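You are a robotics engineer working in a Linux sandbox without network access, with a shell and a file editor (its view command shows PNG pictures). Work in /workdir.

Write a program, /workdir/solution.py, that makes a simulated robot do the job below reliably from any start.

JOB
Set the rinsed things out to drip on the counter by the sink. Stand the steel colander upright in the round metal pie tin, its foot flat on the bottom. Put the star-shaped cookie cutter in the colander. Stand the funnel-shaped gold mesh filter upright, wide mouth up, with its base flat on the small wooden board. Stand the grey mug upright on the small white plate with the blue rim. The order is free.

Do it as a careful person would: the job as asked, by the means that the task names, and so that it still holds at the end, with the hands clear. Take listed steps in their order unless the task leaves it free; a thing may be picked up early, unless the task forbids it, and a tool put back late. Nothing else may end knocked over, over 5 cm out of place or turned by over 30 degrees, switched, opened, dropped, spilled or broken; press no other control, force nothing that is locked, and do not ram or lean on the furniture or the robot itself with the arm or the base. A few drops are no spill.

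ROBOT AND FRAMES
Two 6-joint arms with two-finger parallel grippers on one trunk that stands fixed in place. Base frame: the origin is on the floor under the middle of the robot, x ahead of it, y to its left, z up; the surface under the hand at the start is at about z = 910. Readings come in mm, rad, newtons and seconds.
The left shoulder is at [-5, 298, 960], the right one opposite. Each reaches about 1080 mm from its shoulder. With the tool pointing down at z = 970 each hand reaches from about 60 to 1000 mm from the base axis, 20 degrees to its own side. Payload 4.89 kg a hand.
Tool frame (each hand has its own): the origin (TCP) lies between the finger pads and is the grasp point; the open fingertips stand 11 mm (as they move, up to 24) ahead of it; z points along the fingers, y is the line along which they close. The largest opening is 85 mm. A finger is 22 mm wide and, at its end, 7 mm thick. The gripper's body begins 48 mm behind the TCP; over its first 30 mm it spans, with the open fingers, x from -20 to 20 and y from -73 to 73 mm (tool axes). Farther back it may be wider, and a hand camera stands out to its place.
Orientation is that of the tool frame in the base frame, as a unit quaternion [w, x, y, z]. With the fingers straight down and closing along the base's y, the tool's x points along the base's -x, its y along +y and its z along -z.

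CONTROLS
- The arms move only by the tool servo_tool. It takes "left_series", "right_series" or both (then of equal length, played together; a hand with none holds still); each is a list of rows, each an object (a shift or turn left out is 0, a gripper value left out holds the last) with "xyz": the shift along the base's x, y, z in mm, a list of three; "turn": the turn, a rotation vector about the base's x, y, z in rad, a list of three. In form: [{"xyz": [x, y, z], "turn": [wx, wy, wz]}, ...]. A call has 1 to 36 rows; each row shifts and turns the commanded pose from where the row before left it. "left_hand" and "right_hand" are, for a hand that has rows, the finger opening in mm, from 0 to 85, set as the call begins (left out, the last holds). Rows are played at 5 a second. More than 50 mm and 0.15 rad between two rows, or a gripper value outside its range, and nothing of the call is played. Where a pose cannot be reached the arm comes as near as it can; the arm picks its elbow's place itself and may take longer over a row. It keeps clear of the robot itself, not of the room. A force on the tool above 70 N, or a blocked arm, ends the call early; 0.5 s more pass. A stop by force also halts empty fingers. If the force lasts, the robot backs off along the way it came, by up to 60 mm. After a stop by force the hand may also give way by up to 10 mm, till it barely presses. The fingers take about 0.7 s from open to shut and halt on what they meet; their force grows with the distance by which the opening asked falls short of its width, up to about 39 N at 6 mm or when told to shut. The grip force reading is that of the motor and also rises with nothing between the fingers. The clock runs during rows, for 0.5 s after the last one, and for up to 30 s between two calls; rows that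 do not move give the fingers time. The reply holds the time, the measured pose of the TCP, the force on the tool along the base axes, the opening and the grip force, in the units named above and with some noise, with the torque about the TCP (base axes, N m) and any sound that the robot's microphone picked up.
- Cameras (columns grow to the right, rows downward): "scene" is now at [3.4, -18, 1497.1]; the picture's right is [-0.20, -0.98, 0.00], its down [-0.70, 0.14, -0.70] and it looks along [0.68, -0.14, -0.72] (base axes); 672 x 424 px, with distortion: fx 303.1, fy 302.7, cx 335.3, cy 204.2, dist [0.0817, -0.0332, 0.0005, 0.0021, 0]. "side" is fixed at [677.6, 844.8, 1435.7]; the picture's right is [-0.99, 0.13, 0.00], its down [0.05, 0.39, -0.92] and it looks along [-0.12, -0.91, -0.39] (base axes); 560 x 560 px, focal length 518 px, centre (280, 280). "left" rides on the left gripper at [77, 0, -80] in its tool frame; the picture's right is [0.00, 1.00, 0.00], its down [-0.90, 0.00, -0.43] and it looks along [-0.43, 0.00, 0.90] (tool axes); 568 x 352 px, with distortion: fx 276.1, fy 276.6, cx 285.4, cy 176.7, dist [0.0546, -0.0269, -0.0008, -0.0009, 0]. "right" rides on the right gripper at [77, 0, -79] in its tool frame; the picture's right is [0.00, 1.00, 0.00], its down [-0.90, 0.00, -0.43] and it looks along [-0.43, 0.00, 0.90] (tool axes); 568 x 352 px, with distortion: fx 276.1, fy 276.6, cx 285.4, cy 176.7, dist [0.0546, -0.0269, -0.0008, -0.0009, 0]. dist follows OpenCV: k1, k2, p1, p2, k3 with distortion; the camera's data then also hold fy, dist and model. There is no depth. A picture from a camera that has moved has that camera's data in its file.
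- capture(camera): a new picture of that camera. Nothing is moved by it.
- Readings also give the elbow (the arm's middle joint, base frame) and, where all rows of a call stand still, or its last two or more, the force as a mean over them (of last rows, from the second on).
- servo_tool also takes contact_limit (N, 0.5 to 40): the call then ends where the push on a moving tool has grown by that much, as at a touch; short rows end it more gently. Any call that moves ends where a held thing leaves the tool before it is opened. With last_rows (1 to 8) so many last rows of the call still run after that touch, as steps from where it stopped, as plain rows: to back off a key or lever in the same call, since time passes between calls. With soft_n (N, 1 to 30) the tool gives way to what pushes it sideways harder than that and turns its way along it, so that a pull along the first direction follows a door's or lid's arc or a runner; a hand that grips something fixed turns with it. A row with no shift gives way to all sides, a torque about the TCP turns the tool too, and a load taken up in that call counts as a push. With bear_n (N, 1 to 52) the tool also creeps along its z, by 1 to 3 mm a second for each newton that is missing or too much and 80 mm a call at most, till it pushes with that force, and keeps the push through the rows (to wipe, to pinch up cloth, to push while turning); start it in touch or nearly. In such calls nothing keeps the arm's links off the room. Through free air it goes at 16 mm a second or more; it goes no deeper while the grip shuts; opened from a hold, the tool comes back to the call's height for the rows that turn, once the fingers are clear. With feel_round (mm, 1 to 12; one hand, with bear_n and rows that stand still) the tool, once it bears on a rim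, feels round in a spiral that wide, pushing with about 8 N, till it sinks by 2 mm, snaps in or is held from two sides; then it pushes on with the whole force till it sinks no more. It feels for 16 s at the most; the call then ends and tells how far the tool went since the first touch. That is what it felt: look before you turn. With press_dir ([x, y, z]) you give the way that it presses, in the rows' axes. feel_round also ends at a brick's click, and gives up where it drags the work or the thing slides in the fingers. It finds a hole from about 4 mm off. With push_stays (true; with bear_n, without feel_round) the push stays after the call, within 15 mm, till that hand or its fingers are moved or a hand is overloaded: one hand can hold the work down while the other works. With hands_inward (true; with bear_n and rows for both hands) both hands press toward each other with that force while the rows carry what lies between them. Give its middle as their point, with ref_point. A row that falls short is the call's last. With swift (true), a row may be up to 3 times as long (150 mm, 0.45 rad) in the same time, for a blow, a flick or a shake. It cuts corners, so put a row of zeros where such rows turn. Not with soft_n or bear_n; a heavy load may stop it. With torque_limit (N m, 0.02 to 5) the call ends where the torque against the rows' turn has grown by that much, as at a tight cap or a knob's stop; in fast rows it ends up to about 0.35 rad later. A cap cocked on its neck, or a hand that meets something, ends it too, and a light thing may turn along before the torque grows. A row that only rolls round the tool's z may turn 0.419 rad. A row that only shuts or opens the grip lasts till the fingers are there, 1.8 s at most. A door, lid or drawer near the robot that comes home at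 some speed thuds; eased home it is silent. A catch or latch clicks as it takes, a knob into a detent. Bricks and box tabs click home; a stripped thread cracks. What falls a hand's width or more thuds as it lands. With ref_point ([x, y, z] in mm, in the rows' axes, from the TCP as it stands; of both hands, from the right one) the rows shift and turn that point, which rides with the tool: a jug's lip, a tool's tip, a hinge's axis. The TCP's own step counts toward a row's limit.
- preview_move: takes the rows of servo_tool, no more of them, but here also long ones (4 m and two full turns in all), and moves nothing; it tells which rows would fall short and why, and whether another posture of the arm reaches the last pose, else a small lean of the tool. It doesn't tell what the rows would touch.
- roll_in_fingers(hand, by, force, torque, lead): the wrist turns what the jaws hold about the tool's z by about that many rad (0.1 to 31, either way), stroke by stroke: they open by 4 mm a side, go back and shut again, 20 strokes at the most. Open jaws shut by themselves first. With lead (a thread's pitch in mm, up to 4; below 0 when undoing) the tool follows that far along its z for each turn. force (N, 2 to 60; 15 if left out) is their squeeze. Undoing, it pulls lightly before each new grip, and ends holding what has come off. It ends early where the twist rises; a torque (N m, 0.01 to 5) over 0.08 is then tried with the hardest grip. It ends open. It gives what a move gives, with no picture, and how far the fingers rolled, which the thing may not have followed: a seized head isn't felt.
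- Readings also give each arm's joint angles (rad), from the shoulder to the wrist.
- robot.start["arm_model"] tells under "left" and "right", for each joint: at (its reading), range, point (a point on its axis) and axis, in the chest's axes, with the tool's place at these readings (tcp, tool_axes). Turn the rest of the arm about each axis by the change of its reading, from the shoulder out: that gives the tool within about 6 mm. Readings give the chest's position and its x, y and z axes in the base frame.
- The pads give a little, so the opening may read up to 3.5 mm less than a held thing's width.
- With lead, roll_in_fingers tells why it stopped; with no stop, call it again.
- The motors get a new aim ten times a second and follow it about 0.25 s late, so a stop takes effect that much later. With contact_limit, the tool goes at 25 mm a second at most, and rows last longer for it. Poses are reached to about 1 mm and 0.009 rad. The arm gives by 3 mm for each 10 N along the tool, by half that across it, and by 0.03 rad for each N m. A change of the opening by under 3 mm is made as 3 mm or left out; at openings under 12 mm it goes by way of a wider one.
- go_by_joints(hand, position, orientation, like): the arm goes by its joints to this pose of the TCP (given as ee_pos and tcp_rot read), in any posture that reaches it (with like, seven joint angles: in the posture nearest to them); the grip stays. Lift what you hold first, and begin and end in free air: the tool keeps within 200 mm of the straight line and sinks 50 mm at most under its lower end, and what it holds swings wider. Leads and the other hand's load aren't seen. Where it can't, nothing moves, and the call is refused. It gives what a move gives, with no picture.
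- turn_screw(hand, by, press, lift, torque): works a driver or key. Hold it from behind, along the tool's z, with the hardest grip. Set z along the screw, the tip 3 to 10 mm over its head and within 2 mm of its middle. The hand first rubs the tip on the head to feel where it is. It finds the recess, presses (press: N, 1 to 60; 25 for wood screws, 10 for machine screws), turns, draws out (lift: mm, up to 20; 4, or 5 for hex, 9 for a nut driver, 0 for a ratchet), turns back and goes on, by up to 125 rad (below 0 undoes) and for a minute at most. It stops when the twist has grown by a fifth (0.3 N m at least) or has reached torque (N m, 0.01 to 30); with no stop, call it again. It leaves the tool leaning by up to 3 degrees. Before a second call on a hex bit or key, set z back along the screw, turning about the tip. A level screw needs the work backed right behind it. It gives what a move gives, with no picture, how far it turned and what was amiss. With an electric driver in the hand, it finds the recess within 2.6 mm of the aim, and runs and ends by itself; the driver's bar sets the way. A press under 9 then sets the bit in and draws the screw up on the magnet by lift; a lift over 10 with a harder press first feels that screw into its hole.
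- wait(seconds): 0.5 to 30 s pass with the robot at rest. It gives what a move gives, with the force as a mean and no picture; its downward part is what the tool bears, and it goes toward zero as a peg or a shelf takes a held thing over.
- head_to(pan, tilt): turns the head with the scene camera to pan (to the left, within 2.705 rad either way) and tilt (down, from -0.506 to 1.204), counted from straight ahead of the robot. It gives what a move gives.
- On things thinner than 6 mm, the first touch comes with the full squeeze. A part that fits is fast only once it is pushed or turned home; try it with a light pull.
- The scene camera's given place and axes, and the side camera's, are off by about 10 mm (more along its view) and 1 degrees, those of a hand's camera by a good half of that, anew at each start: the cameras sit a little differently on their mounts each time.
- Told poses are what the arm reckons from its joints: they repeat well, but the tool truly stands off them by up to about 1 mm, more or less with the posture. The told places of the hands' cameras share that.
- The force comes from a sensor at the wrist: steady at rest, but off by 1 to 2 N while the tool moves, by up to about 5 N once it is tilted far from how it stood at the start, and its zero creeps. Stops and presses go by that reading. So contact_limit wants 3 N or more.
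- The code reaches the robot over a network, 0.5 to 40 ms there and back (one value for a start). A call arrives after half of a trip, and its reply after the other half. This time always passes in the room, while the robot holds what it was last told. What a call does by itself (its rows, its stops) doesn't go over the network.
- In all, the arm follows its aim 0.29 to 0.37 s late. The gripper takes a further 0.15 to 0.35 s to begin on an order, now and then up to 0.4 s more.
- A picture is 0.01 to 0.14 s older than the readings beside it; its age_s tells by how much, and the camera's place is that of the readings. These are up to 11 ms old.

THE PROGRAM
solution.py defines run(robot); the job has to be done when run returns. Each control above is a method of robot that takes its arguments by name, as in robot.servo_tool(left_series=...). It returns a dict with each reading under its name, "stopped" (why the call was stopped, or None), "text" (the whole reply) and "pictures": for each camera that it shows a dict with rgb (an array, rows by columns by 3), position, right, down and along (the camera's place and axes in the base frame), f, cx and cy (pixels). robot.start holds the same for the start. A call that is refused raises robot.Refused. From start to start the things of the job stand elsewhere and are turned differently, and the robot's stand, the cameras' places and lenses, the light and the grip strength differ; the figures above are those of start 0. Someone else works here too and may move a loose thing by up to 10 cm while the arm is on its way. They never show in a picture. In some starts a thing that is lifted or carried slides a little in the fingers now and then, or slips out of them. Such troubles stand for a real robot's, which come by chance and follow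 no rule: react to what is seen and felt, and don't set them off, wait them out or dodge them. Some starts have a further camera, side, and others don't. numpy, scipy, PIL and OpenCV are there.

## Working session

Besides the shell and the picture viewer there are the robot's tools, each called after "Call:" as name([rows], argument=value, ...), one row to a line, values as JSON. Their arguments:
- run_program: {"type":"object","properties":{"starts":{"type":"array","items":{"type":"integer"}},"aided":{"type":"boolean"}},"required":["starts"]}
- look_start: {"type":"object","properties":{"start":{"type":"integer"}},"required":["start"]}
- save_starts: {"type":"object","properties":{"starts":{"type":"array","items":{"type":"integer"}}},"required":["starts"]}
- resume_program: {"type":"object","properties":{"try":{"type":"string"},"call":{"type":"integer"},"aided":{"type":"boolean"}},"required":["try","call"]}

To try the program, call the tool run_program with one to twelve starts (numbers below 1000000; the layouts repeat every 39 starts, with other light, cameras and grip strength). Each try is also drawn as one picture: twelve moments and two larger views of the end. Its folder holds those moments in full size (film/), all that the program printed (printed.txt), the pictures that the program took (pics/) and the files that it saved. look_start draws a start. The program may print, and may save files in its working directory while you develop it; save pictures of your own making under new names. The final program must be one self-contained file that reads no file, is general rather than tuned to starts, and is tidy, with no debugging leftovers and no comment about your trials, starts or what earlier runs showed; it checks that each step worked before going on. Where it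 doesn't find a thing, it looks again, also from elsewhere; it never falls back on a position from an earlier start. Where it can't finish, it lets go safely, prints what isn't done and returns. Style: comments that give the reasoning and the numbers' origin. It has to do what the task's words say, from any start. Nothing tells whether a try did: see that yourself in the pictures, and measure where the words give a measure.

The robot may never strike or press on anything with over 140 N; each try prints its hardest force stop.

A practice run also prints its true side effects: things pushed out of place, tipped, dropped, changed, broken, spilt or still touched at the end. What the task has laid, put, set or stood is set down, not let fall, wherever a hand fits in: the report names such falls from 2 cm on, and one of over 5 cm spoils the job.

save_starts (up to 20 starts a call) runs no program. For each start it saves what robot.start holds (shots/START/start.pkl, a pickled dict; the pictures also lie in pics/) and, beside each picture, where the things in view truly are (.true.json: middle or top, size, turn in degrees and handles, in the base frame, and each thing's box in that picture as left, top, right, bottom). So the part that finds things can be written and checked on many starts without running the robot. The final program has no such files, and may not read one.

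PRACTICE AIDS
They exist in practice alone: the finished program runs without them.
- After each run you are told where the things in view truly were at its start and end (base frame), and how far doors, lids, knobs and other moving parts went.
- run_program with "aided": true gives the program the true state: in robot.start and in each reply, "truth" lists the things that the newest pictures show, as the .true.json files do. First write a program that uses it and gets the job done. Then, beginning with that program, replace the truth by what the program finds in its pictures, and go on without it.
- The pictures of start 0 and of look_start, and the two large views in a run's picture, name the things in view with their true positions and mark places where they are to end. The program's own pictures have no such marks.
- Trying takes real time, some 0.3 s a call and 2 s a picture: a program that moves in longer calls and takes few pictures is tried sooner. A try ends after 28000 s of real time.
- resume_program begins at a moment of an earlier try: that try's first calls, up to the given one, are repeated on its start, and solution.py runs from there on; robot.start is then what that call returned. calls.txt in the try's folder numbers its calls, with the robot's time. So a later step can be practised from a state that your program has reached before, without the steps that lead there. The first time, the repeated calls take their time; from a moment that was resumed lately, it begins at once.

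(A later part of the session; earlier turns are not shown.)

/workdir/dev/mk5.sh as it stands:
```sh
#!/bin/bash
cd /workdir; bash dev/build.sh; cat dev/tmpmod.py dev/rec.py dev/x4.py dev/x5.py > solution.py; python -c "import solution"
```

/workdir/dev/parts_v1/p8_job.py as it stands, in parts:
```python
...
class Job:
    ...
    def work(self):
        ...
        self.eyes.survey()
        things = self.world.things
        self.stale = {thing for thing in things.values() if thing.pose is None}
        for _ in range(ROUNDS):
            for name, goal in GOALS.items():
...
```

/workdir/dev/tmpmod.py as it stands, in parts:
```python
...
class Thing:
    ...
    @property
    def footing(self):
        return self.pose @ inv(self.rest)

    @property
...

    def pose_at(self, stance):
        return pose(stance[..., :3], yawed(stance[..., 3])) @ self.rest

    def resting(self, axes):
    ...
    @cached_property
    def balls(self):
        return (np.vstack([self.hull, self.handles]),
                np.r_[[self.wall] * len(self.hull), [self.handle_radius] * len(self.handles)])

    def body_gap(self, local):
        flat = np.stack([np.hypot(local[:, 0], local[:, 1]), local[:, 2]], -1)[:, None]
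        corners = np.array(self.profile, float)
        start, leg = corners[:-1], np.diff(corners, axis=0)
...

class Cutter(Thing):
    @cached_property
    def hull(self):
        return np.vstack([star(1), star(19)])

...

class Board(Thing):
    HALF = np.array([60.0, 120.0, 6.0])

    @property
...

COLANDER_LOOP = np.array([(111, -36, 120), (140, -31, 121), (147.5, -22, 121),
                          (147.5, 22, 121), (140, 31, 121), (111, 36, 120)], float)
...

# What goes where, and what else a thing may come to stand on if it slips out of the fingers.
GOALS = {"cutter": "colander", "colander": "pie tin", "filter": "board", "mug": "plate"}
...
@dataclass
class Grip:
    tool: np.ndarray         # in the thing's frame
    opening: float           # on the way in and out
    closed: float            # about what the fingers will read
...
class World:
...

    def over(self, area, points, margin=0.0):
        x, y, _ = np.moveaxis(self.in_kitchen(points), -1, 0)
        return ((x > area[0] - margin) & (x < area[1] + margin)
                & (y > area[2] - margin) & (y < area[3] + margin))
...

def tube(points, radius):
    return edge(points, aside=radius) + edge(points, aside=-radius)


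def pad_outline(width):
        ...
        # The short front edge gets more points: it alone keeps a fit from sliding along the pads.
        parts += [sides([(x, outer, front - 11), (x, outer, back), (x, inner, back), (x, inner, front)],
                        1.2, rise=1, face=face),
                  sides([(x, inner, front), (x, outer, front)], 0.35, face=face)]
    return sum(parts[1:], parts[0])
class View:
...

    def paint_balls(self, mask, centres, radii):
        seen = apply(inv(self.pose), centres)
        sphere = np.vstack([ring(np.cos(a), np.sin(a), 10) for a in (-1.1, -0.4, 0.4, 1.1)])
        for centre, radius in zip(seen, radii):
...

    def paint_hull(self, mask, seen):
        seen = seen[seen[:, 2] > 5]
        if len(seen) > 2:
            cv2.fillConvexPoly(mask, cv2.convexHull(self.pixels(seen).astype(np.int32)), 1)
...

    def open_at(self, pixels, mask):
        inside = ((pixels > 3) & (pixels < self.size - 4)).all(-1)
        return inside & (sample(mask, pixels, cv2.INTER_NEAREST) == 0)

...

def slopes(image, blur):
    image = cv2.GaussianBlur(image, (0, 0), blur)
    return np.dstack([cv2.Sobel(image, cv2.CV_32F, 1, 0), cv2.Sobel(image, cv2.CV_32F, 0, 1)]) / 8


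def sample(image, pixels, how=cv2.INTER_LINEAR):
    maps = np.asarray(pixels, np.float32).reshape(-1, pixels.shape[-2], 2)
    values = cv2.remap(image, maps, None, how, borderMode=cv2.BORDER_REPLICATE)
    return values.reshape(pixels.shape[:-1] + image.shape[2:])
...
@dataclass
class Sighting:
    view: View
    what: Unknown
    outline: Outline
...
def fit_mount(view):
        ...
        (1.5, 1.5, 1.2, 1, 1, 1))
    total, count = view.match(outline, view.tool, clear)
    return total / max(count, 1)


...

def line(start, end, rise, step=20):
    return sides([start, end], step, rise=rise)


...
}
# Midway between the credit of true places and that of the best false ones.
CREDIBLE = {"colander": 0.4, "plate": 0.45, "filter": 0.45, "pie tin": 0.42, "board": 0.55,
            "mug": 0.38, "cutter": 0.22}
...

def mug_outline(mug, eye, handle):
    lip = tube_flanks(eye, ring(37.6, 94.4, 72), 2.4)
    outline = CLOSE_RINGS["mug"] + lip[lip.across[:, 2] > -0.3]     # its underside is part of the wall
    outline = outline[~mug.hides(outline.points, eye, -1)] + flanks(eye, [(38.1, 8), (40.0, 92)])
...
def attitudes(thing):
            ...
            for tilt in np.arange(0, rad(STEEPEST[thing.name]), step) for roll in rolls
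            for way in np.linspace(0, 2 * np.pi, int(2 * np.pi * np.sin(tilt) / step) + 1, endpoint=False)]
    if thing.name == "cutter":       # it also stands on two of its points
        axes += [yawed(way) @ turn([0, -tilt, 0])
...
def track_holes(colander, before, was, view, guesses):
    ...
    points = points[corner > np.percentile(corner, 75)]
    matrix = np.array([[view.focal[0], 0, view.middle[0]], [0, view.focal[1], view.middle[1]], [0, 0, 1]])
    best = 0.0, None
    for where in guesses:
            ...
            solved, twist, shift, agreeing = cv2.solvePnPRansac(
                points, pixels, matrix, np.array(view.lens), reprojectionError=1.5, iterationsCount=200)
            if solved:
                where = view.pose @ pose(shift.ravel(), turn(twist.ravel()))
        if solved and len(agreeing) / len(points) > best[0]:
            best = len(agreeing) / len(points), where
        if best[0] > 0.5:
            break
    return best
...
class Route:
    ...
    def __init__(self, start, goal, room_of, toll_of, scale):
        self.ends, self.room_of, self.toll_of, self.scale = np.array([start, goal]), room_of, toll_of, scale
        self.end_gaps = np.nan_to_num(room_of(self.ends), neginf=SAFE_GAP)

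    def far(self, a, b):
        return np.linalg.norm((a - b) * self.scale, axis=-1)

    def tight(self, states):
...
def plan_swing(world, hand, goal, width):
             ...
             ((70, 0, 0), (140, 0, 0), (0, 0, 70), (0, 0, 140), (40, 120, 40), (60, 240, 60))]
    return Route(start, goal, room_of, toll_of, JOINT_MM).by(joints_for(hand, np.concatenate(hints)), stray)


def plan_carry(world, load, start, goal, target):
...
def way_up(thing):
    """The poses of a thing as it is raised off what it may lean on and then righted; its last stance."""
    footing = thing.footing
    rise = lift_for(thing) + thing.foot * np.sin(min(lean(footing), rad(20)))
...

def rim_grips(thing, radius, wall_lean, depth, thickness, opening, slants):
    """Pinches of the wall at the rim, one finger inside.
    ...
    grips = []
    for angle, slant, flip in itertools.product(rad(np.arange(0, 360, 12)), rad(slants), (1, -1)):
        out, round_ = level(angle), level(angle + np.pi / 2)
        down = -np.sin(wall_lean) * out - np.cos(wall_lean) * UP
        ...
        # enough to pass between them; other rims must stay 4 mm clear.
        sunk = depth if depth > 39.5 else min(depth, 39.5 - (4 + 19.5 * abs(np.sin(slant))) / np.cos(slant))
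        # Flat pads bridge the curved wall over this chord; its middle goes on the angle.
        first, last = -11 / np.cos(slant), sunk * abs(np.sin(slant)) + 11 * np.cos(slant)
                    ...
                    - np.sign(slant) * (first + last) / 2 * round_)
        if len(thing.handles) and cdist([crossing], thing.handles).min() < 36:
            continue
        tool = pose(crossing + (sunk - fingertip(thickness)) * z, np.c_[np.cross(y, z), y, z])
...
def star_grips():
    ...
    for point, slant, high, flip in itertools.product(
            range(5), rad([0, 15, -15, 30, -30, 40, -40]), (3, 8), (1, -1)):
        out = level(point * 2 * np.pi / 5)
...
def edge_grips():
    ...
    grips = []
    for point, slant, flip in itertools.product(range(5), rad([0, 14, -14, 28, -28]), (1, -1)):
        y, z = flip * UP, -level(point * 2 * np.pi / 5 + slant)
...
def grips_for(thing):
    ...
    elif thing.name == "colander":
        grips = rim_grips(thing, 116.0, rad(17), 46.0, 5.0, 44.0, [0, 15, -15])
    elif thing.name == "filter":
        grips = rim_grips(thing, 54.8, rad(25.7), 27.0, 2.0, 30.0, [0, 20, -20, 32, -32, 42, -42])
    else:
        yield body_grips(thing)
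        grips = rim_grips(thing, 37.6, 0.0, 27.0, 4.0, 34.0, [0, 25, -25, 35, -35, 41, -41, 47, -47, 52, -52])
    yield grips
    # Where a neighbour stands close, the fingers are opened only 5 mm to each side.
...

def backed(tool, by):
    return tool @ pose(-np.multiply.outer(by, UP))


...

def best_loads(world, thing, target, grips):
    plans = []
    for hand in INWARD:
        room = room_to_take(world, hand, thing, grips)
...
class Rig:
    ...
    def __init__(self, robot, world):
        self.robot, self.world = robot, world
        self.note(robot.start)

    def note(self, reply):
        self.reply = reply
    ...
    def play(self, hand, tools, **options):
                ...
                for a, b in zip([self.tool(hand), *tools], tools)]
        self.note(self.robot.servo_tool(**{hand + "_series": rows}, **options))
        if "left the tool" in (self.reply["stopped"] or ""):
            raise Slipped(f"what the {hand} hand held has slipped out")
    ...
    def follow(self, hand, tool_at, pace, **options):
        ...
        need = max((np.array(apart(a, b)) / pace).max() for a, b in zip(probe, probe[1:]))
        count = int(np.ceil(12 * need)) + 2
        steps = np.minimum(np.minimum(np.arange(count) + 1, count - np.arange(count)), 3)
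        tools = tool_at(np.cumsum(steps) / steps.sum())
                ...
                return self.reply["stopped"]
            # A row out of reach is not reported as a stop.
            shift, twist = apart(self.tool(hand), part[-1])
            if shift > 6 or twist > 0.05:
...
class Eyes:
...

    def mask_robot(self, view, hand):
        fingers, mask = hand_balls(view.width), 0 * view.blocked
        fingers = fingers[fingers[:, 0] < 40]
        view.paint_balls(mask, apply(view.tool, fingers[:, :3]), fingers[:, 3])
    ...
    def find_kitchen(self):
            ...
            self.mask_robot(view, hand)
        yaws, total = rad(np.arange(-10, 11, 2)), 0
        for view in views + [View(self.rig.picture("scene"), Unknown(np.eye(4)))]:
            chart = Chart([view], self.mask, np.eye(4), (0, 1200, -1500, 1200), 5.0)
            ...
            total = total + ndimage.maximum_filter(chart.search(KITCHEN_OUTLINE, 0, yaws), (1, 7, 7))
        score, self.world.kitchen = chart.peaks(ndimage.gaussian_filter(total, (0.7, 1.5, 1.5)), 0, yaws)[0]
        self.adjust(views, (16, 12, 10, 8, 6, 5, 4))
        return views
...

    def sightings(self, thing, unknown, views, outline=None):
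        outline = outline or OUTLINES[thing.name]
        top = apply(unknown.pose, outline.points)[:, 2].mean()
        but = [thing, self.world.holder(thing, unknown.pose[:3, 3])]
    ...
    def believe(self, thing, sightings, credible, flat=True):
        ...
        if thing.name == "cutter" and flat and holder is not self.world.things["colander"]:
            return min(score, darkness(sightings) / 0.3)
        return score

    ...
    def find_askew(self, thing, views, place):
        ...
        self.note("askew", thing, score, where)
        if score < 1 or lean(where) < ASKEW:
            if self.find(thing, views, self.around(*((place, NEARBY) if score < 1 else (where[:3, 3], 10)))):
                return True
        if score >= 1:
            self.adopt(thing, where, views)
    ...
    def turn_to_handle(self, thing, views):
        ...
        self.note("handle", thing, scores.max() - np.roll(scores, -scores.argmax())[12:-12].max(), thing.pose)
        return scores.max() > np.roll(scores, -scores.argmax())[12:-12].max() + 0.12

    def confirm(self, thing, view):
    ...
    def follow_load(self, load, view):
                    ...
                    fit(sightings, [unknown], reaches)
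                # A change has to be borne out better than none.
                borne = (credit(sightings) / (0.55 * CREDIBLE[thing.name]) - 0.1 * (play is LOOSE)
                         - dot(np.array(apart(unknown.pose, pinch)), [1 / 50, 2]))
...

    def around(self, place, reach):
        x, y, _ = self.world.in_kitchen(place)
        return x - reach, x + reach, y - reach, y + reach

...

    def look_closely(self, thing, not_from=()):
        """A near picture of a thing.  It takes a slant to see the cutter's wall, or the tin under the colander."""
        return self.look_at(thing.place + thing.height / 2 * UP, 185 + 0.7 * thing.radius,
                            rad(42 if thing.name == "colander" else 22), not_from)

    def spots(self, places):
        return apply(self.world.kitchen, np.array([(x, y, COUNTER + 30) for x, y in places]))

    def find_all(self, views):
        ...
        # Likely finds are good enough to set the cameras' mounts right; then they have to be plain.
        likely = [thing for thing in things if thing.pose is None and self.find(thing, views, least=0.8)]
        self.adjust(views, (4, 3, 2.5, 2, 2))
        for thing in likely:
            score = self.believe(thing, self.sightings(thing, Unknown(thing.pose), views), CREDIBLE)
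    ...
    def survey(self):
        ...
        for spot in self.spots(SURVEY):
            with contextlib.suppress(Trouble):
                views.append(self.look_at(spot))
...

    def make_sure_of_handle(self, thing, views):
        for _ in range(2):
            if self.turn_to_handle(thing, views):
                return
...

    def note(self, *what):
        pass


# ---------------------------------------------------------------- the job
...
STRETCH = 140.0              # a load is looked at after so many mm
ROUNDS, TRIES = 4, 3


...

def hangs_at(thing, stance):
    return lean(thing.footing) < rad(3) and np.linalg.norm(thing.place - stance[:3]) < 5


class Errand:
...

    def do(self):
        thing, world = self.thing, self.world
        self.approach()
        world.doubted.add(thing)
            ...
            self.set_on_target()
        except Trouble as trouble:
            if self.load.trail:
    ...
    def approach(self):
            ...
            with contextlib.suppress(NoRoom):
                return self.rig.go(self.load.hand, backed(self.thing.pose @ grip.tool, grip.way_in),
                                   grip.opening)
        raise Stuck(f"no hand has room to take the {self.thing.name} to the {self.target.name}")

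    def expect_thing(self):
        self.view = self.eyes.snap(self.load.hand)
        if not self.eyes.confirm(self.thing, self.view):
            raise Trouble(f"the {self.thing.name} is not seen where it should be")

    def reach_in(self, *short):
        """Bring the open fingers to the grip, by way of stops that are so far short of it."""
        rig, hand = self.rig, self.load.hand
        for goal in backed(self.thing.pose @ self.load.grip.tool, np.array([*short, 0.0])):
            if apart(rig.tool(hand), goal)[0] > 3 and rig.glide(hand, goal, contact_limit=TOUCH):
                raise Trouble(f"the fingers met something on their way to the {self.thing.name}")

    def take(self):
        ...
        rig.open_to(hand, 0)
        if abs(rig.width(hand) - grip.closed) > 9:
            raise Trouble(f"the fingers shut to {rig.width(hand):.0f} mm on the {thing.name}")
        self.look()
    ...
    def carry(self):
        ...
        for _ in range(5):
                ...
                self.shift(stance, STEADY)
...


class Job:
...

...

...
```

```bash
cd /workdir/dev; cp -r parts parts_v4; cat > /tmp/e.py <<'EOF'
from ed import *
# --- rig
sub('p6_rig','self.note(robot.start)','self.read(robot.start)')
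sub('p6_rig','def note(self, reply):','def read(self, reply):')
sub('p6_rig','''        self.note(self.robot.servo_tool(**{hand + "_series": rows}, **options))
''','''        try:
            self.read(self.robot.servo_tool(**{hand + "_series": rows}, **options))
        except self.robot.Refused as refusal:
            raise Trouble(f"the {hand} arm's move was refused: {refusal}") from refusal
''')
sub('p6_rig','''            # A row out of reach is not reported as a stop.
''','''            # A row out of reach is not reported as a stop.  The limits leave room for the
            # arm's give under a load.
''')
sub('p6_rig','''        count = int(np.ceil(12 * need)) + 2
''','''        count = int(np.ceil(12 * need)) + 2      # the eased ends, of 1/3 and 2/3 steps, lose two rows
''')
sub('p8_job','except (Trouble, robot.Refused) as trouble:','except Trouble as trouble:')
sub('p8_job','contextlib.suppress(Trouble, robot.Refused)','contextlib.suppress(Trouble)')
sub('p8_job','''            for stance in stretches(plan_delivery(self.world, self.load, self.target, self.thing.stance)):
''','''            path = plan_delivery(self.world, self.load, self.target, self.thing.stance)
            for stance in stretches(path):
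''')
sub('p8_job','''                return rig.glide(hand, backed(rig.tool(hand), share * grip.way_in), contact_limit=2 * TOUCH)
''','''                rig.glide(hand, backed(rig.tool(hand), share * grip.way_in), contact_limit=2 * TOUCH)
                return
''')
sub('p8_job','''        self.pairs = [(self.world.things[name], self.world.things[goal]) for name, goal in GOALS.items()]
''','''        things = self.world.things
        self.pairs = [(things[name], things[goal]) for name, goal in GOALS.items()]
''')
sub('p8_job','''                return self.rig.go(self.load.hand, backed(self.thing.pose @ grip.tool, grip.way_in),
                                   grip.opening)
''','''                self.rig.go(self.load.hand, backed(self.thing.pose @ grip.tool, grip.way_in),
                            grip.opening)
                return
''')
sub('p8_job','''                return print(f"{trouble}; it has to wait")
''','''                print(f"{trouble}; it has to wait")
                return
''')
sub('p8_job','''    def reach_in(self, *short):
        """Bring the open fingers to the grip, by way of stops that are so far short of it."""
        rig, hand = self.rig, self.load.hand
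        for goal in backed(self.thing.pose @ self.load.grip.tool, np.array([*short, 0.0])):
''','''    def reach_in(self, *short):
        """Bring the open fingers to the grip, by way of stops that are so far short of it."""
        rig, hand = self.rig, self.load.hand
        for goal in backed(self.thing.pose @ self.load.grip.tool, np.array([*short, 0.0])):
            # The pads pass with 3 mm to spare at least, so smaller corrections are left out.
''')
sub('p8_job','''        if abs(rig.width(hand) - grip.closed) > 9:
''','''        # The pads give by up to 3.5 mm, and a curved wall may sit askew between them.
        if abs(rig.width(hand) - grip.closed) > 9:
''')
sub('p8_job','''ROUNDS, TRIES = 4, 3
''','''ROUNDS, TRIES = 4, 3         # passes over the whole job, and tries at one thing in each pass
''')
sub('p8_job','''def hangs_at(thing, stance):
''','''def hangs_at(thing, stance):
    """Whether a load is level and at a stance, to half the gap that plans keep round it."""
''')
sub('p8_job','''np.linalg.norm(thing.place - stance[:3]) < 5''','''np.linalg.norm(thing.place - stance[:3]) < SAFE_GAP / 2''')
sub('p8_job','''    def do(self):
        thing, world''','''    def do(self):
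        """Till it is seen to have worked, the thing counts as doubted and the grip as failed."""
        thing, world''')
sub('p8_job','''    def expect_thing(self):
''','''    def expect_thing(self):
        """Take a picture, and check that the thing is where it is thought to be."""
''')
sub('p8_job','''class Job:
''','''class Job:
    """The four errands.  The cutter goes first, since the colander's rim is lowest before it is moved."""

''') if 0 else None
sub('p8_job','''class Job:
''','''class Job:
    """Runs the four errands, and again those that a later look finds undone."""

''')
sub('p8_job','''def run(robot):
''','''def run(robot):
    """Do the job, fold both arms away, and say what is not done."""
''')
# --- eyes
sub('p7_eyes','''        score, self.world.kitchen = chart.peaks(ndimage.gaussian_filter(total, (0.7, 1.5, 1.5)), 0, yaws)[0]
''','''        _, self.world.kitchen = chart.peaks(ndimage.gaussian_filter(total, (0.7, 1.5, 1.5)), 0, yaws)[0]
''')
sub('p7_eyes','''        if score < 1 or lean(where) < ASKEW:
            if self.find(thing, views, self.around(*((place, NEARBY) if score < 1 else (where[:3, 3], 10)))):
                return True
''','''        if score < 1 or lean(where) < ASKEW:     # an upright thing is placed better by the plain search
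            area = self.around(place, NEARBY) if score < 1 else self.around(where[:3, 3], 10)
            if self.find(thing, views, area):
                return True
''')
sub('p7_eyes','''    def look_closely(self, thing, not_from=()):
        """A near picture of a thing.  It takes a slant to see the cutter's wall, or the tin under the colander."""
        return self.look_at(thing.place + thing.height / 2 * UP, 185 + 0.7 * thing.radius,
                            rad(42 if thing.name == "colander" else 22), not_from)
''','''    def look_closely(self, thing):
        """A near picture, at a slant that shows the cutter's wall or the tin under the colander."""
        return self.look_at(thing.place + thing.height / 2 * UP, 185 + 0.7 * thing.radius,
                            rad(42 if thing.name == "colander" else 22))
''')
sub('p7_eyes','''        likely = [thing for thing in things if thing.pose is None and self.find(thing, views, least=0.8)]
''','''        likely = [thing for thing in things
                  if thing.pose is None and self.find(thing, views, least=0.8)]
''')
sub('p7_eyes','''        return scores.max() > np.roll(scores, -scores.argmax())[12:-12].max() + 0.12
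''','''        # Plain means: clearly better than any yaw that is over 24 degrees away.
        return scores.max() > np.roll(scores, -scores.argmax())[12:-12].max() + 0.12
''')
sub('p7_eyes','''    def sightings(self, thing, unknown, views, outline=None):
''','''    def sightings(self, thing, unknown, views, outline=None):
        """A thing's outline in each view, with all masked that may stand before it."""
''')
sub('p7_eyes','''            return min(score, darkness(sightings) / 0.3)
''','''            return min(score, darkness(sightings) / 0.3)     # so small an outline also fits clutter
''')
sub('p7_eyes','''    def around(self, place, reach):
''','''    def around(self, place, reach):
        """The area of the kitchen within reach of a place."""
''')
sub('p7_eyes','''    def spots(self, places):
''','''    def spots(self, places):
        """Points to look at, at the things' middle height over these places of the kitchen."""
''')
sub('p7_eyes','''    def make_sure_of_handle(self, thing, views):
''','''    def make_sure_of_handle(self, thing, views):
        """Take up to two more pictures where it is not plain which way a handle points."""
''')
sub('p7_eyes','''    def mask_robot(self, view, hand):
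''','''    def mask_robot(self, view, hand):
        """Block out the fingers of the hand that took a picture, and the other arm."""
''')
sub('p7_eyes','''        yaws, total = rad(np.arange(-10, 11, 2)), 0
''','''        yaws, total = rad(np.arange(-10, 11, 2)), 0      # the robot faces the counter
''')
sub('p7_eyes','''                # A change has to be borne out better than none.
''','''                # Fingers and shadows cost a held outline nearly half its credit.  A change
                # has to be borne out better than none, and the more so the larger it is.
''')
# --- find
sub('p4_find','''# Midway between the credit of true places and that of the best false ones.
''','''# Thresholds, midway between the credit that a thing's own edges give and that of look-alike
# clutter: for the search from afar, for one near picture, and for a thing that leans or lies.
''')
sub('p4_find','''            for way in np.linspace(0, 2 * np.pi, int(2 * np.pi * np.sin(tilt) / step) + 1, endpoint=False)]
''','''            for way in np.linspace(0, 2 * np.pi, int(2 * np.pi * np.sin(tilt) / step) + 1, False)]
''')
sub('p4_find','''                points, pixels, matrix, np.array(view.lens), reprojectionError=1.5, iterationsCount=200)
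''','''                points, pixels, matrix, np.array(view.lens),
                reprojectionError=1.5, iterationsCount=200)
''')
sub('p4_find','''    matrix = np.array([[view.focal[0], 0, view.middle[0]], [0, view.focal[1], view.middle[1]], [0, 0, 1]])
''','''    matrix = np.vstack([np.c_[np.diag(view.focal), view.middle], UP])
''')
sub('p4_find','''def mug_outline(mug, eye, handle):
''','''def mug_outline(mug, eye, handle):
    """The mug's rounded lip, foot and flanks; with handle, also that, less what it hides."""
''')
sub('p4_find','''def line(start, end, rise, step=20):
''','''def line(start, end, rise, step=20):
    """One straight edge."""
''')
sub('p4_find','''        if best[0] > 0.5:
''','''        if best[0] > 0.5:        # no other guess can beat a majority
''')
# --- see
sub('p3_see','''        parts += [sides([(x, outer, front - 11), (x, outer, back), (x, inner, back), (x, inner, front)],
                        1.2, rise=1, face=face),
''','''        parts += [sides([(x, outer, front - 11), (x, outer, back), (x, inner, back),
                         (x, inner, front)], 1.2, rise=1, face=face),
''')
sub('p3_see','''def tube(points, radius):
''','''def tube(points, radius):
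    """Both flanks of a tube through these points."""
''')
sub('p3_see','''    def paint_balls(self, mask, centres, radii):
''','''    def paint_balls(self, mask, centres, radii):
        """Mark in a mask what these balls cover."""
''')
sub('p3_see','''    def paint_hull(self, mask, seen):
''','''    def paint_hull(self, mask, seen):
        """Mark in a mask the convex hull of points in camera axes."""
''')
sub('p3_see','''    def open_at(self, pixels, mask):
''','''    def open_at(self, pixels, mask):
        """Which pixels lie in the picture and are not masked."""
''')
sub('p3_see','''def slopes(image, blur):
''','''def slopes(image, blur):
    """The change of an image for a pixel's step to the right and down."""
''')
sub('p3_see','''def sample(image, pixels, how=cv2.INTER_LINEAR):
''','''def sample(image, pixels, how=cv2.INTER_LINEAR):
    """The values of an image at pixels of any batch shape."""
''')
sub('p3_see','''class Sighting:
''','''class Sighting:
    """An outline that rides on an unknown pose, as one picture shows it outside a mask."""
''')
sub('p3_see','''    total, count = view.match(outline, view.tool, clear)
    return total / max(count, 1)
''','')
# --- plan
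sub('p5_plan','''        self.ends, self.room_of, self.toll_of, self.scale = np.array([start, goal]), room_of, toll_of, scale
''','''        self.ends, self.scale = np.array([start, goal]), scale
        self.room_of, self.toll_of = room_of, toll_of
''')
sub('p5_plan','''    return Route(start, goal, room_of, toll_of, JOINT_MM).by(joints_for(hand, np.concatenate(hints)), stray)
''','''    return Route(start, goal, room_of, toll_of, JOINT_MM).by(
        joints_for(hand, np.concatenate(hints)), stray)
''')
sub('p5_plan','''    """The poses of a thing as it is raised off what it may lean on and then righted; its last stance."""
''','''    """The poses of a thing as it is raised off what it leans on and righted; its last stance."""
''')
sub('p5_plan','''        sunk = depth if depth > 39.5 else min(depth, 39.5 - (4 + 19.5 * abs(np.sin(slant))) / np.cos(slant))
''','''        free = 39.5 - (4 + 19.5 * abs(np.sin(slant))) / np.cos(slant)
        sunk = depth if depth > 39.5 else min(depth, free)
''')
sub('p5_plan','''        if len(thing.handles) and cdist([crossing], thing.handles).min() < 36:
''','''        # The outer finger's links must pass beside a handle.
        if len(thing.handles) and cdist([crossing], thing.handles).min() < 36:
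''')
sub('p5_plan','''        grips = rim_grips(thing, 37.6, 0.0, 27.0, 4.0, 34.0, [0, 25, -25, 35, -35, 41, -41, 47, -47, 52, -52])
''','''        grips = rim_grips(thing, 37.6, 0.0, 27.0, 4.0, 34.0, [0, 25, 35, 41, 47, 52])
''')
sub('p5_plan','[0, 20, -20, 32, -32, 42, -42])','[0, 20, 32, 42])')
sub('p5_plan','44.0, [0, 15, -15])','44.0, [0, 15])')
sub('p5_plan','''    for angle, slant, flip in itertools.product(rad(np.arange(0, 360, 12)), rad(slants), (1, -1)):
''','''    for angle, slant, flip in itertools.product(rad(np.arange(0, 360, 12)), either_way(slants), (1, -1)):
''')
sub('p5_plan','range(5), rad([0, 15, -15, 30, -30, 40, -40]), (3, 8)','range(5), either_way([0, 15, 30, 40]), (3, 8)')
sub('p5_plan','range(5), rad([0, 14, -14, 28, -28]), (1, -1)','range(5), either_way([0, 14, 28]), (1, -1)')
sub('p5_plan','''def rim_grips(''','''def either_way(degrees):
    """These angles to both sides, in rad."""
    return rad(sorted({side * angle for angle in degrees for side in (1, -1)}, key=abs))


def rim_grips(''')
sub('p5_plan','''def backed(tool, by):
''','''def backed(tool, by):
    """Tool pose(s) drawn back along the fingers."""
''')
sub('p5_plan','''def best_loads(world, thing, target, grips):
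''','''def best_loads(world, thing, target, grips):
    """Ranks grips by their room at both ends, and yields those that have a way between."""
''')
sub('p5_plan','''    def far(self, a, b):
''','''    def far(self, a, b):
        """About how many mm the hand moves between two states."""
''')
# --- world
sub('p2_world','''COLANDER_LOOP = np''','''# The middle lines of the handles.
COLANDER_LOOP = np''')
sub('p2_world','''class Cutter(Thing):
''','''class Cutter(Thing):
    """The five-pointed star; for gaps it counts as a lidded round box."""

''')
sub('p2_world','''class Board(Thing):
''','''class Board(Thing):
    """The wooden board, 120 x 240 x 12."""
''')
sub('p2_world','''class Grip:
''','''class Grip:
    """One way to take a thing."""
''')
sub('p2_world','''# What goes where, and what''','''# What goes where, in the order of work, and what''')
sub('p2_world','''# What goes where, in the order of work, and what else a thing may come to stand on if it slips out of the fingers.
''','''# What goes where, in the order of work; and all that a thing may stand on after a slip.
''')
sub('p2_world','''    def pose_at(self, stance):
''','''    def pose_at(self, stance):
        """Its pose(s) at stance(s)."""
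''')
sub('p2_world','''    def balls(self):
''','''    def balls(self):
        """Centres and radii of balls along its wall and handles."""
''')
sub('p2_world','''    def body_gap(self, local):
        flat''','''    def body_gap(self, local):
        """Distance of points in its own frame from its wall."""
        flat''')
sub('p2_world','''    def over(self, area, points, margin=0.0):
''','''    def over(self, area, points, margin=0.0):
        """Whether points lie over an area of the kitchen."""
''')
sub('p2_world','''    def footing(self):
''','''    def footing(self):
        """The frame of the spot that it stands on."""
''')
EOF
./py.sh /tmp/e.py; cat > final.sh <<'EOF'
#!/bin/bash
# the parts without the recorder's hooks
cd /workdir; bash dev/build.sh
python - <<'PY'
import re
s=open('/workdir/dev/tmpmod.py').read()
s=re.sub(r'^ *self\.(eyes\.)?note\(.*\n','',s,flags=re.M)
s=s.replace('\n    def note(self, *what):\n        pass\n','')
assert 'note' not in s
open('/workdir/solution.py','w').write(s.rstrip()+'\n')
PY
python -c "import solution"
EOF
bash final.sh; awk 'length>104{print FNR": "$0}' ../solution.py; wc -l ../solution.py
cat > unused.py <<'EOF'
import ast,re,collections
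s=open('/workdir/solution.py').read(); t=ast.parse(s)
names=collections.Counter(n.id for n in ast.walk(t) if isinstance(n,ast.Name) and isinstance(n.ctx,ast.Load))+collections.Counter(n.attr for n in ast.walk(t) if isinstance(n,ast.Attribute) and isinstance(n.ctx,ast.Load))
for n in ast.walk(t):
    if isinstance(n,(ast.FunctionDef,ast.ClassDef)) and not names[n.name] and not n.name.startswith('__'): print('unused def',n.name)
    if isinstance(n,ast.Attribute) and isinstance(n.ctx,ast.Store) and not names[n.attr]: print('unused attr',n.attr)
    if isinstance(n,ast.alias) and not names[(n.asname or n.name).split('.')[0]]: print('unused import',n.name)
    if isinstance(n,ast.FunctionDef):
        loads={m.id for m in ast.walk(n) if isinstance(m,ast.Name) and isinstance(m.ctx,ast.Load)}
        for m in ast.walk(n):
            if isinstance(m,ast.Name) and isinstance(m.ctx,ast.Store) and m.id not in loads and m.id!='_': print('unused local',n.name,m.id)
        for a in n.args.args:
            if a.arg not in loads and a.arg!='self': print('unused arg',n.name,a.arg)
for n in t.body:
    if isinstance(n,ast.Assign):
        for m in ast.walk(n):
            if isinstance(m,ast.Name) and isinstance(m.ctx,ast.Store) and not names[m.id]: print('unused global',m.id)
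EOF
python unused.py
```

```text
607:         return Outline(*(np.concatenate(pair) for pair in zip(vars(self).values(), vars(other).values())))
1308:     for angle, slant, flip in itertools.product(rad(np.arange(0, 360, 12)), either_way(slants), (1, -1)):
2225 ../solution.py
unused arg covers radius
```

```bash
cd /workdir/dev; cat > /tmp/e.py <<'EOF'
from ed import *
sub('p3_see','''        return Outline(*(np.concatenate(pair) for pair in zip(vars(self).values(), vars(other).values())))
''','''        return Outline(*map(np.concatenate, zip(vars(self).values(), vars(other).values())))
''')
sub('p5_plan','''    for angle, slant, flip in itertools.product(rad(np.arange(0, 360, 12)), either_way(slants), (1, -1)):
''','''    for angle, slant, flip in itertools.product(
            rad(np.arange(0, 360, 12)), either_way(slants), (1, -1)):
''')
EOF
./py.sh /tmp/e.py; bash mk.sh; df -h /workdir | tail -1
```

```text
/dev/vda        252G  7.2G   74G   9% /
```

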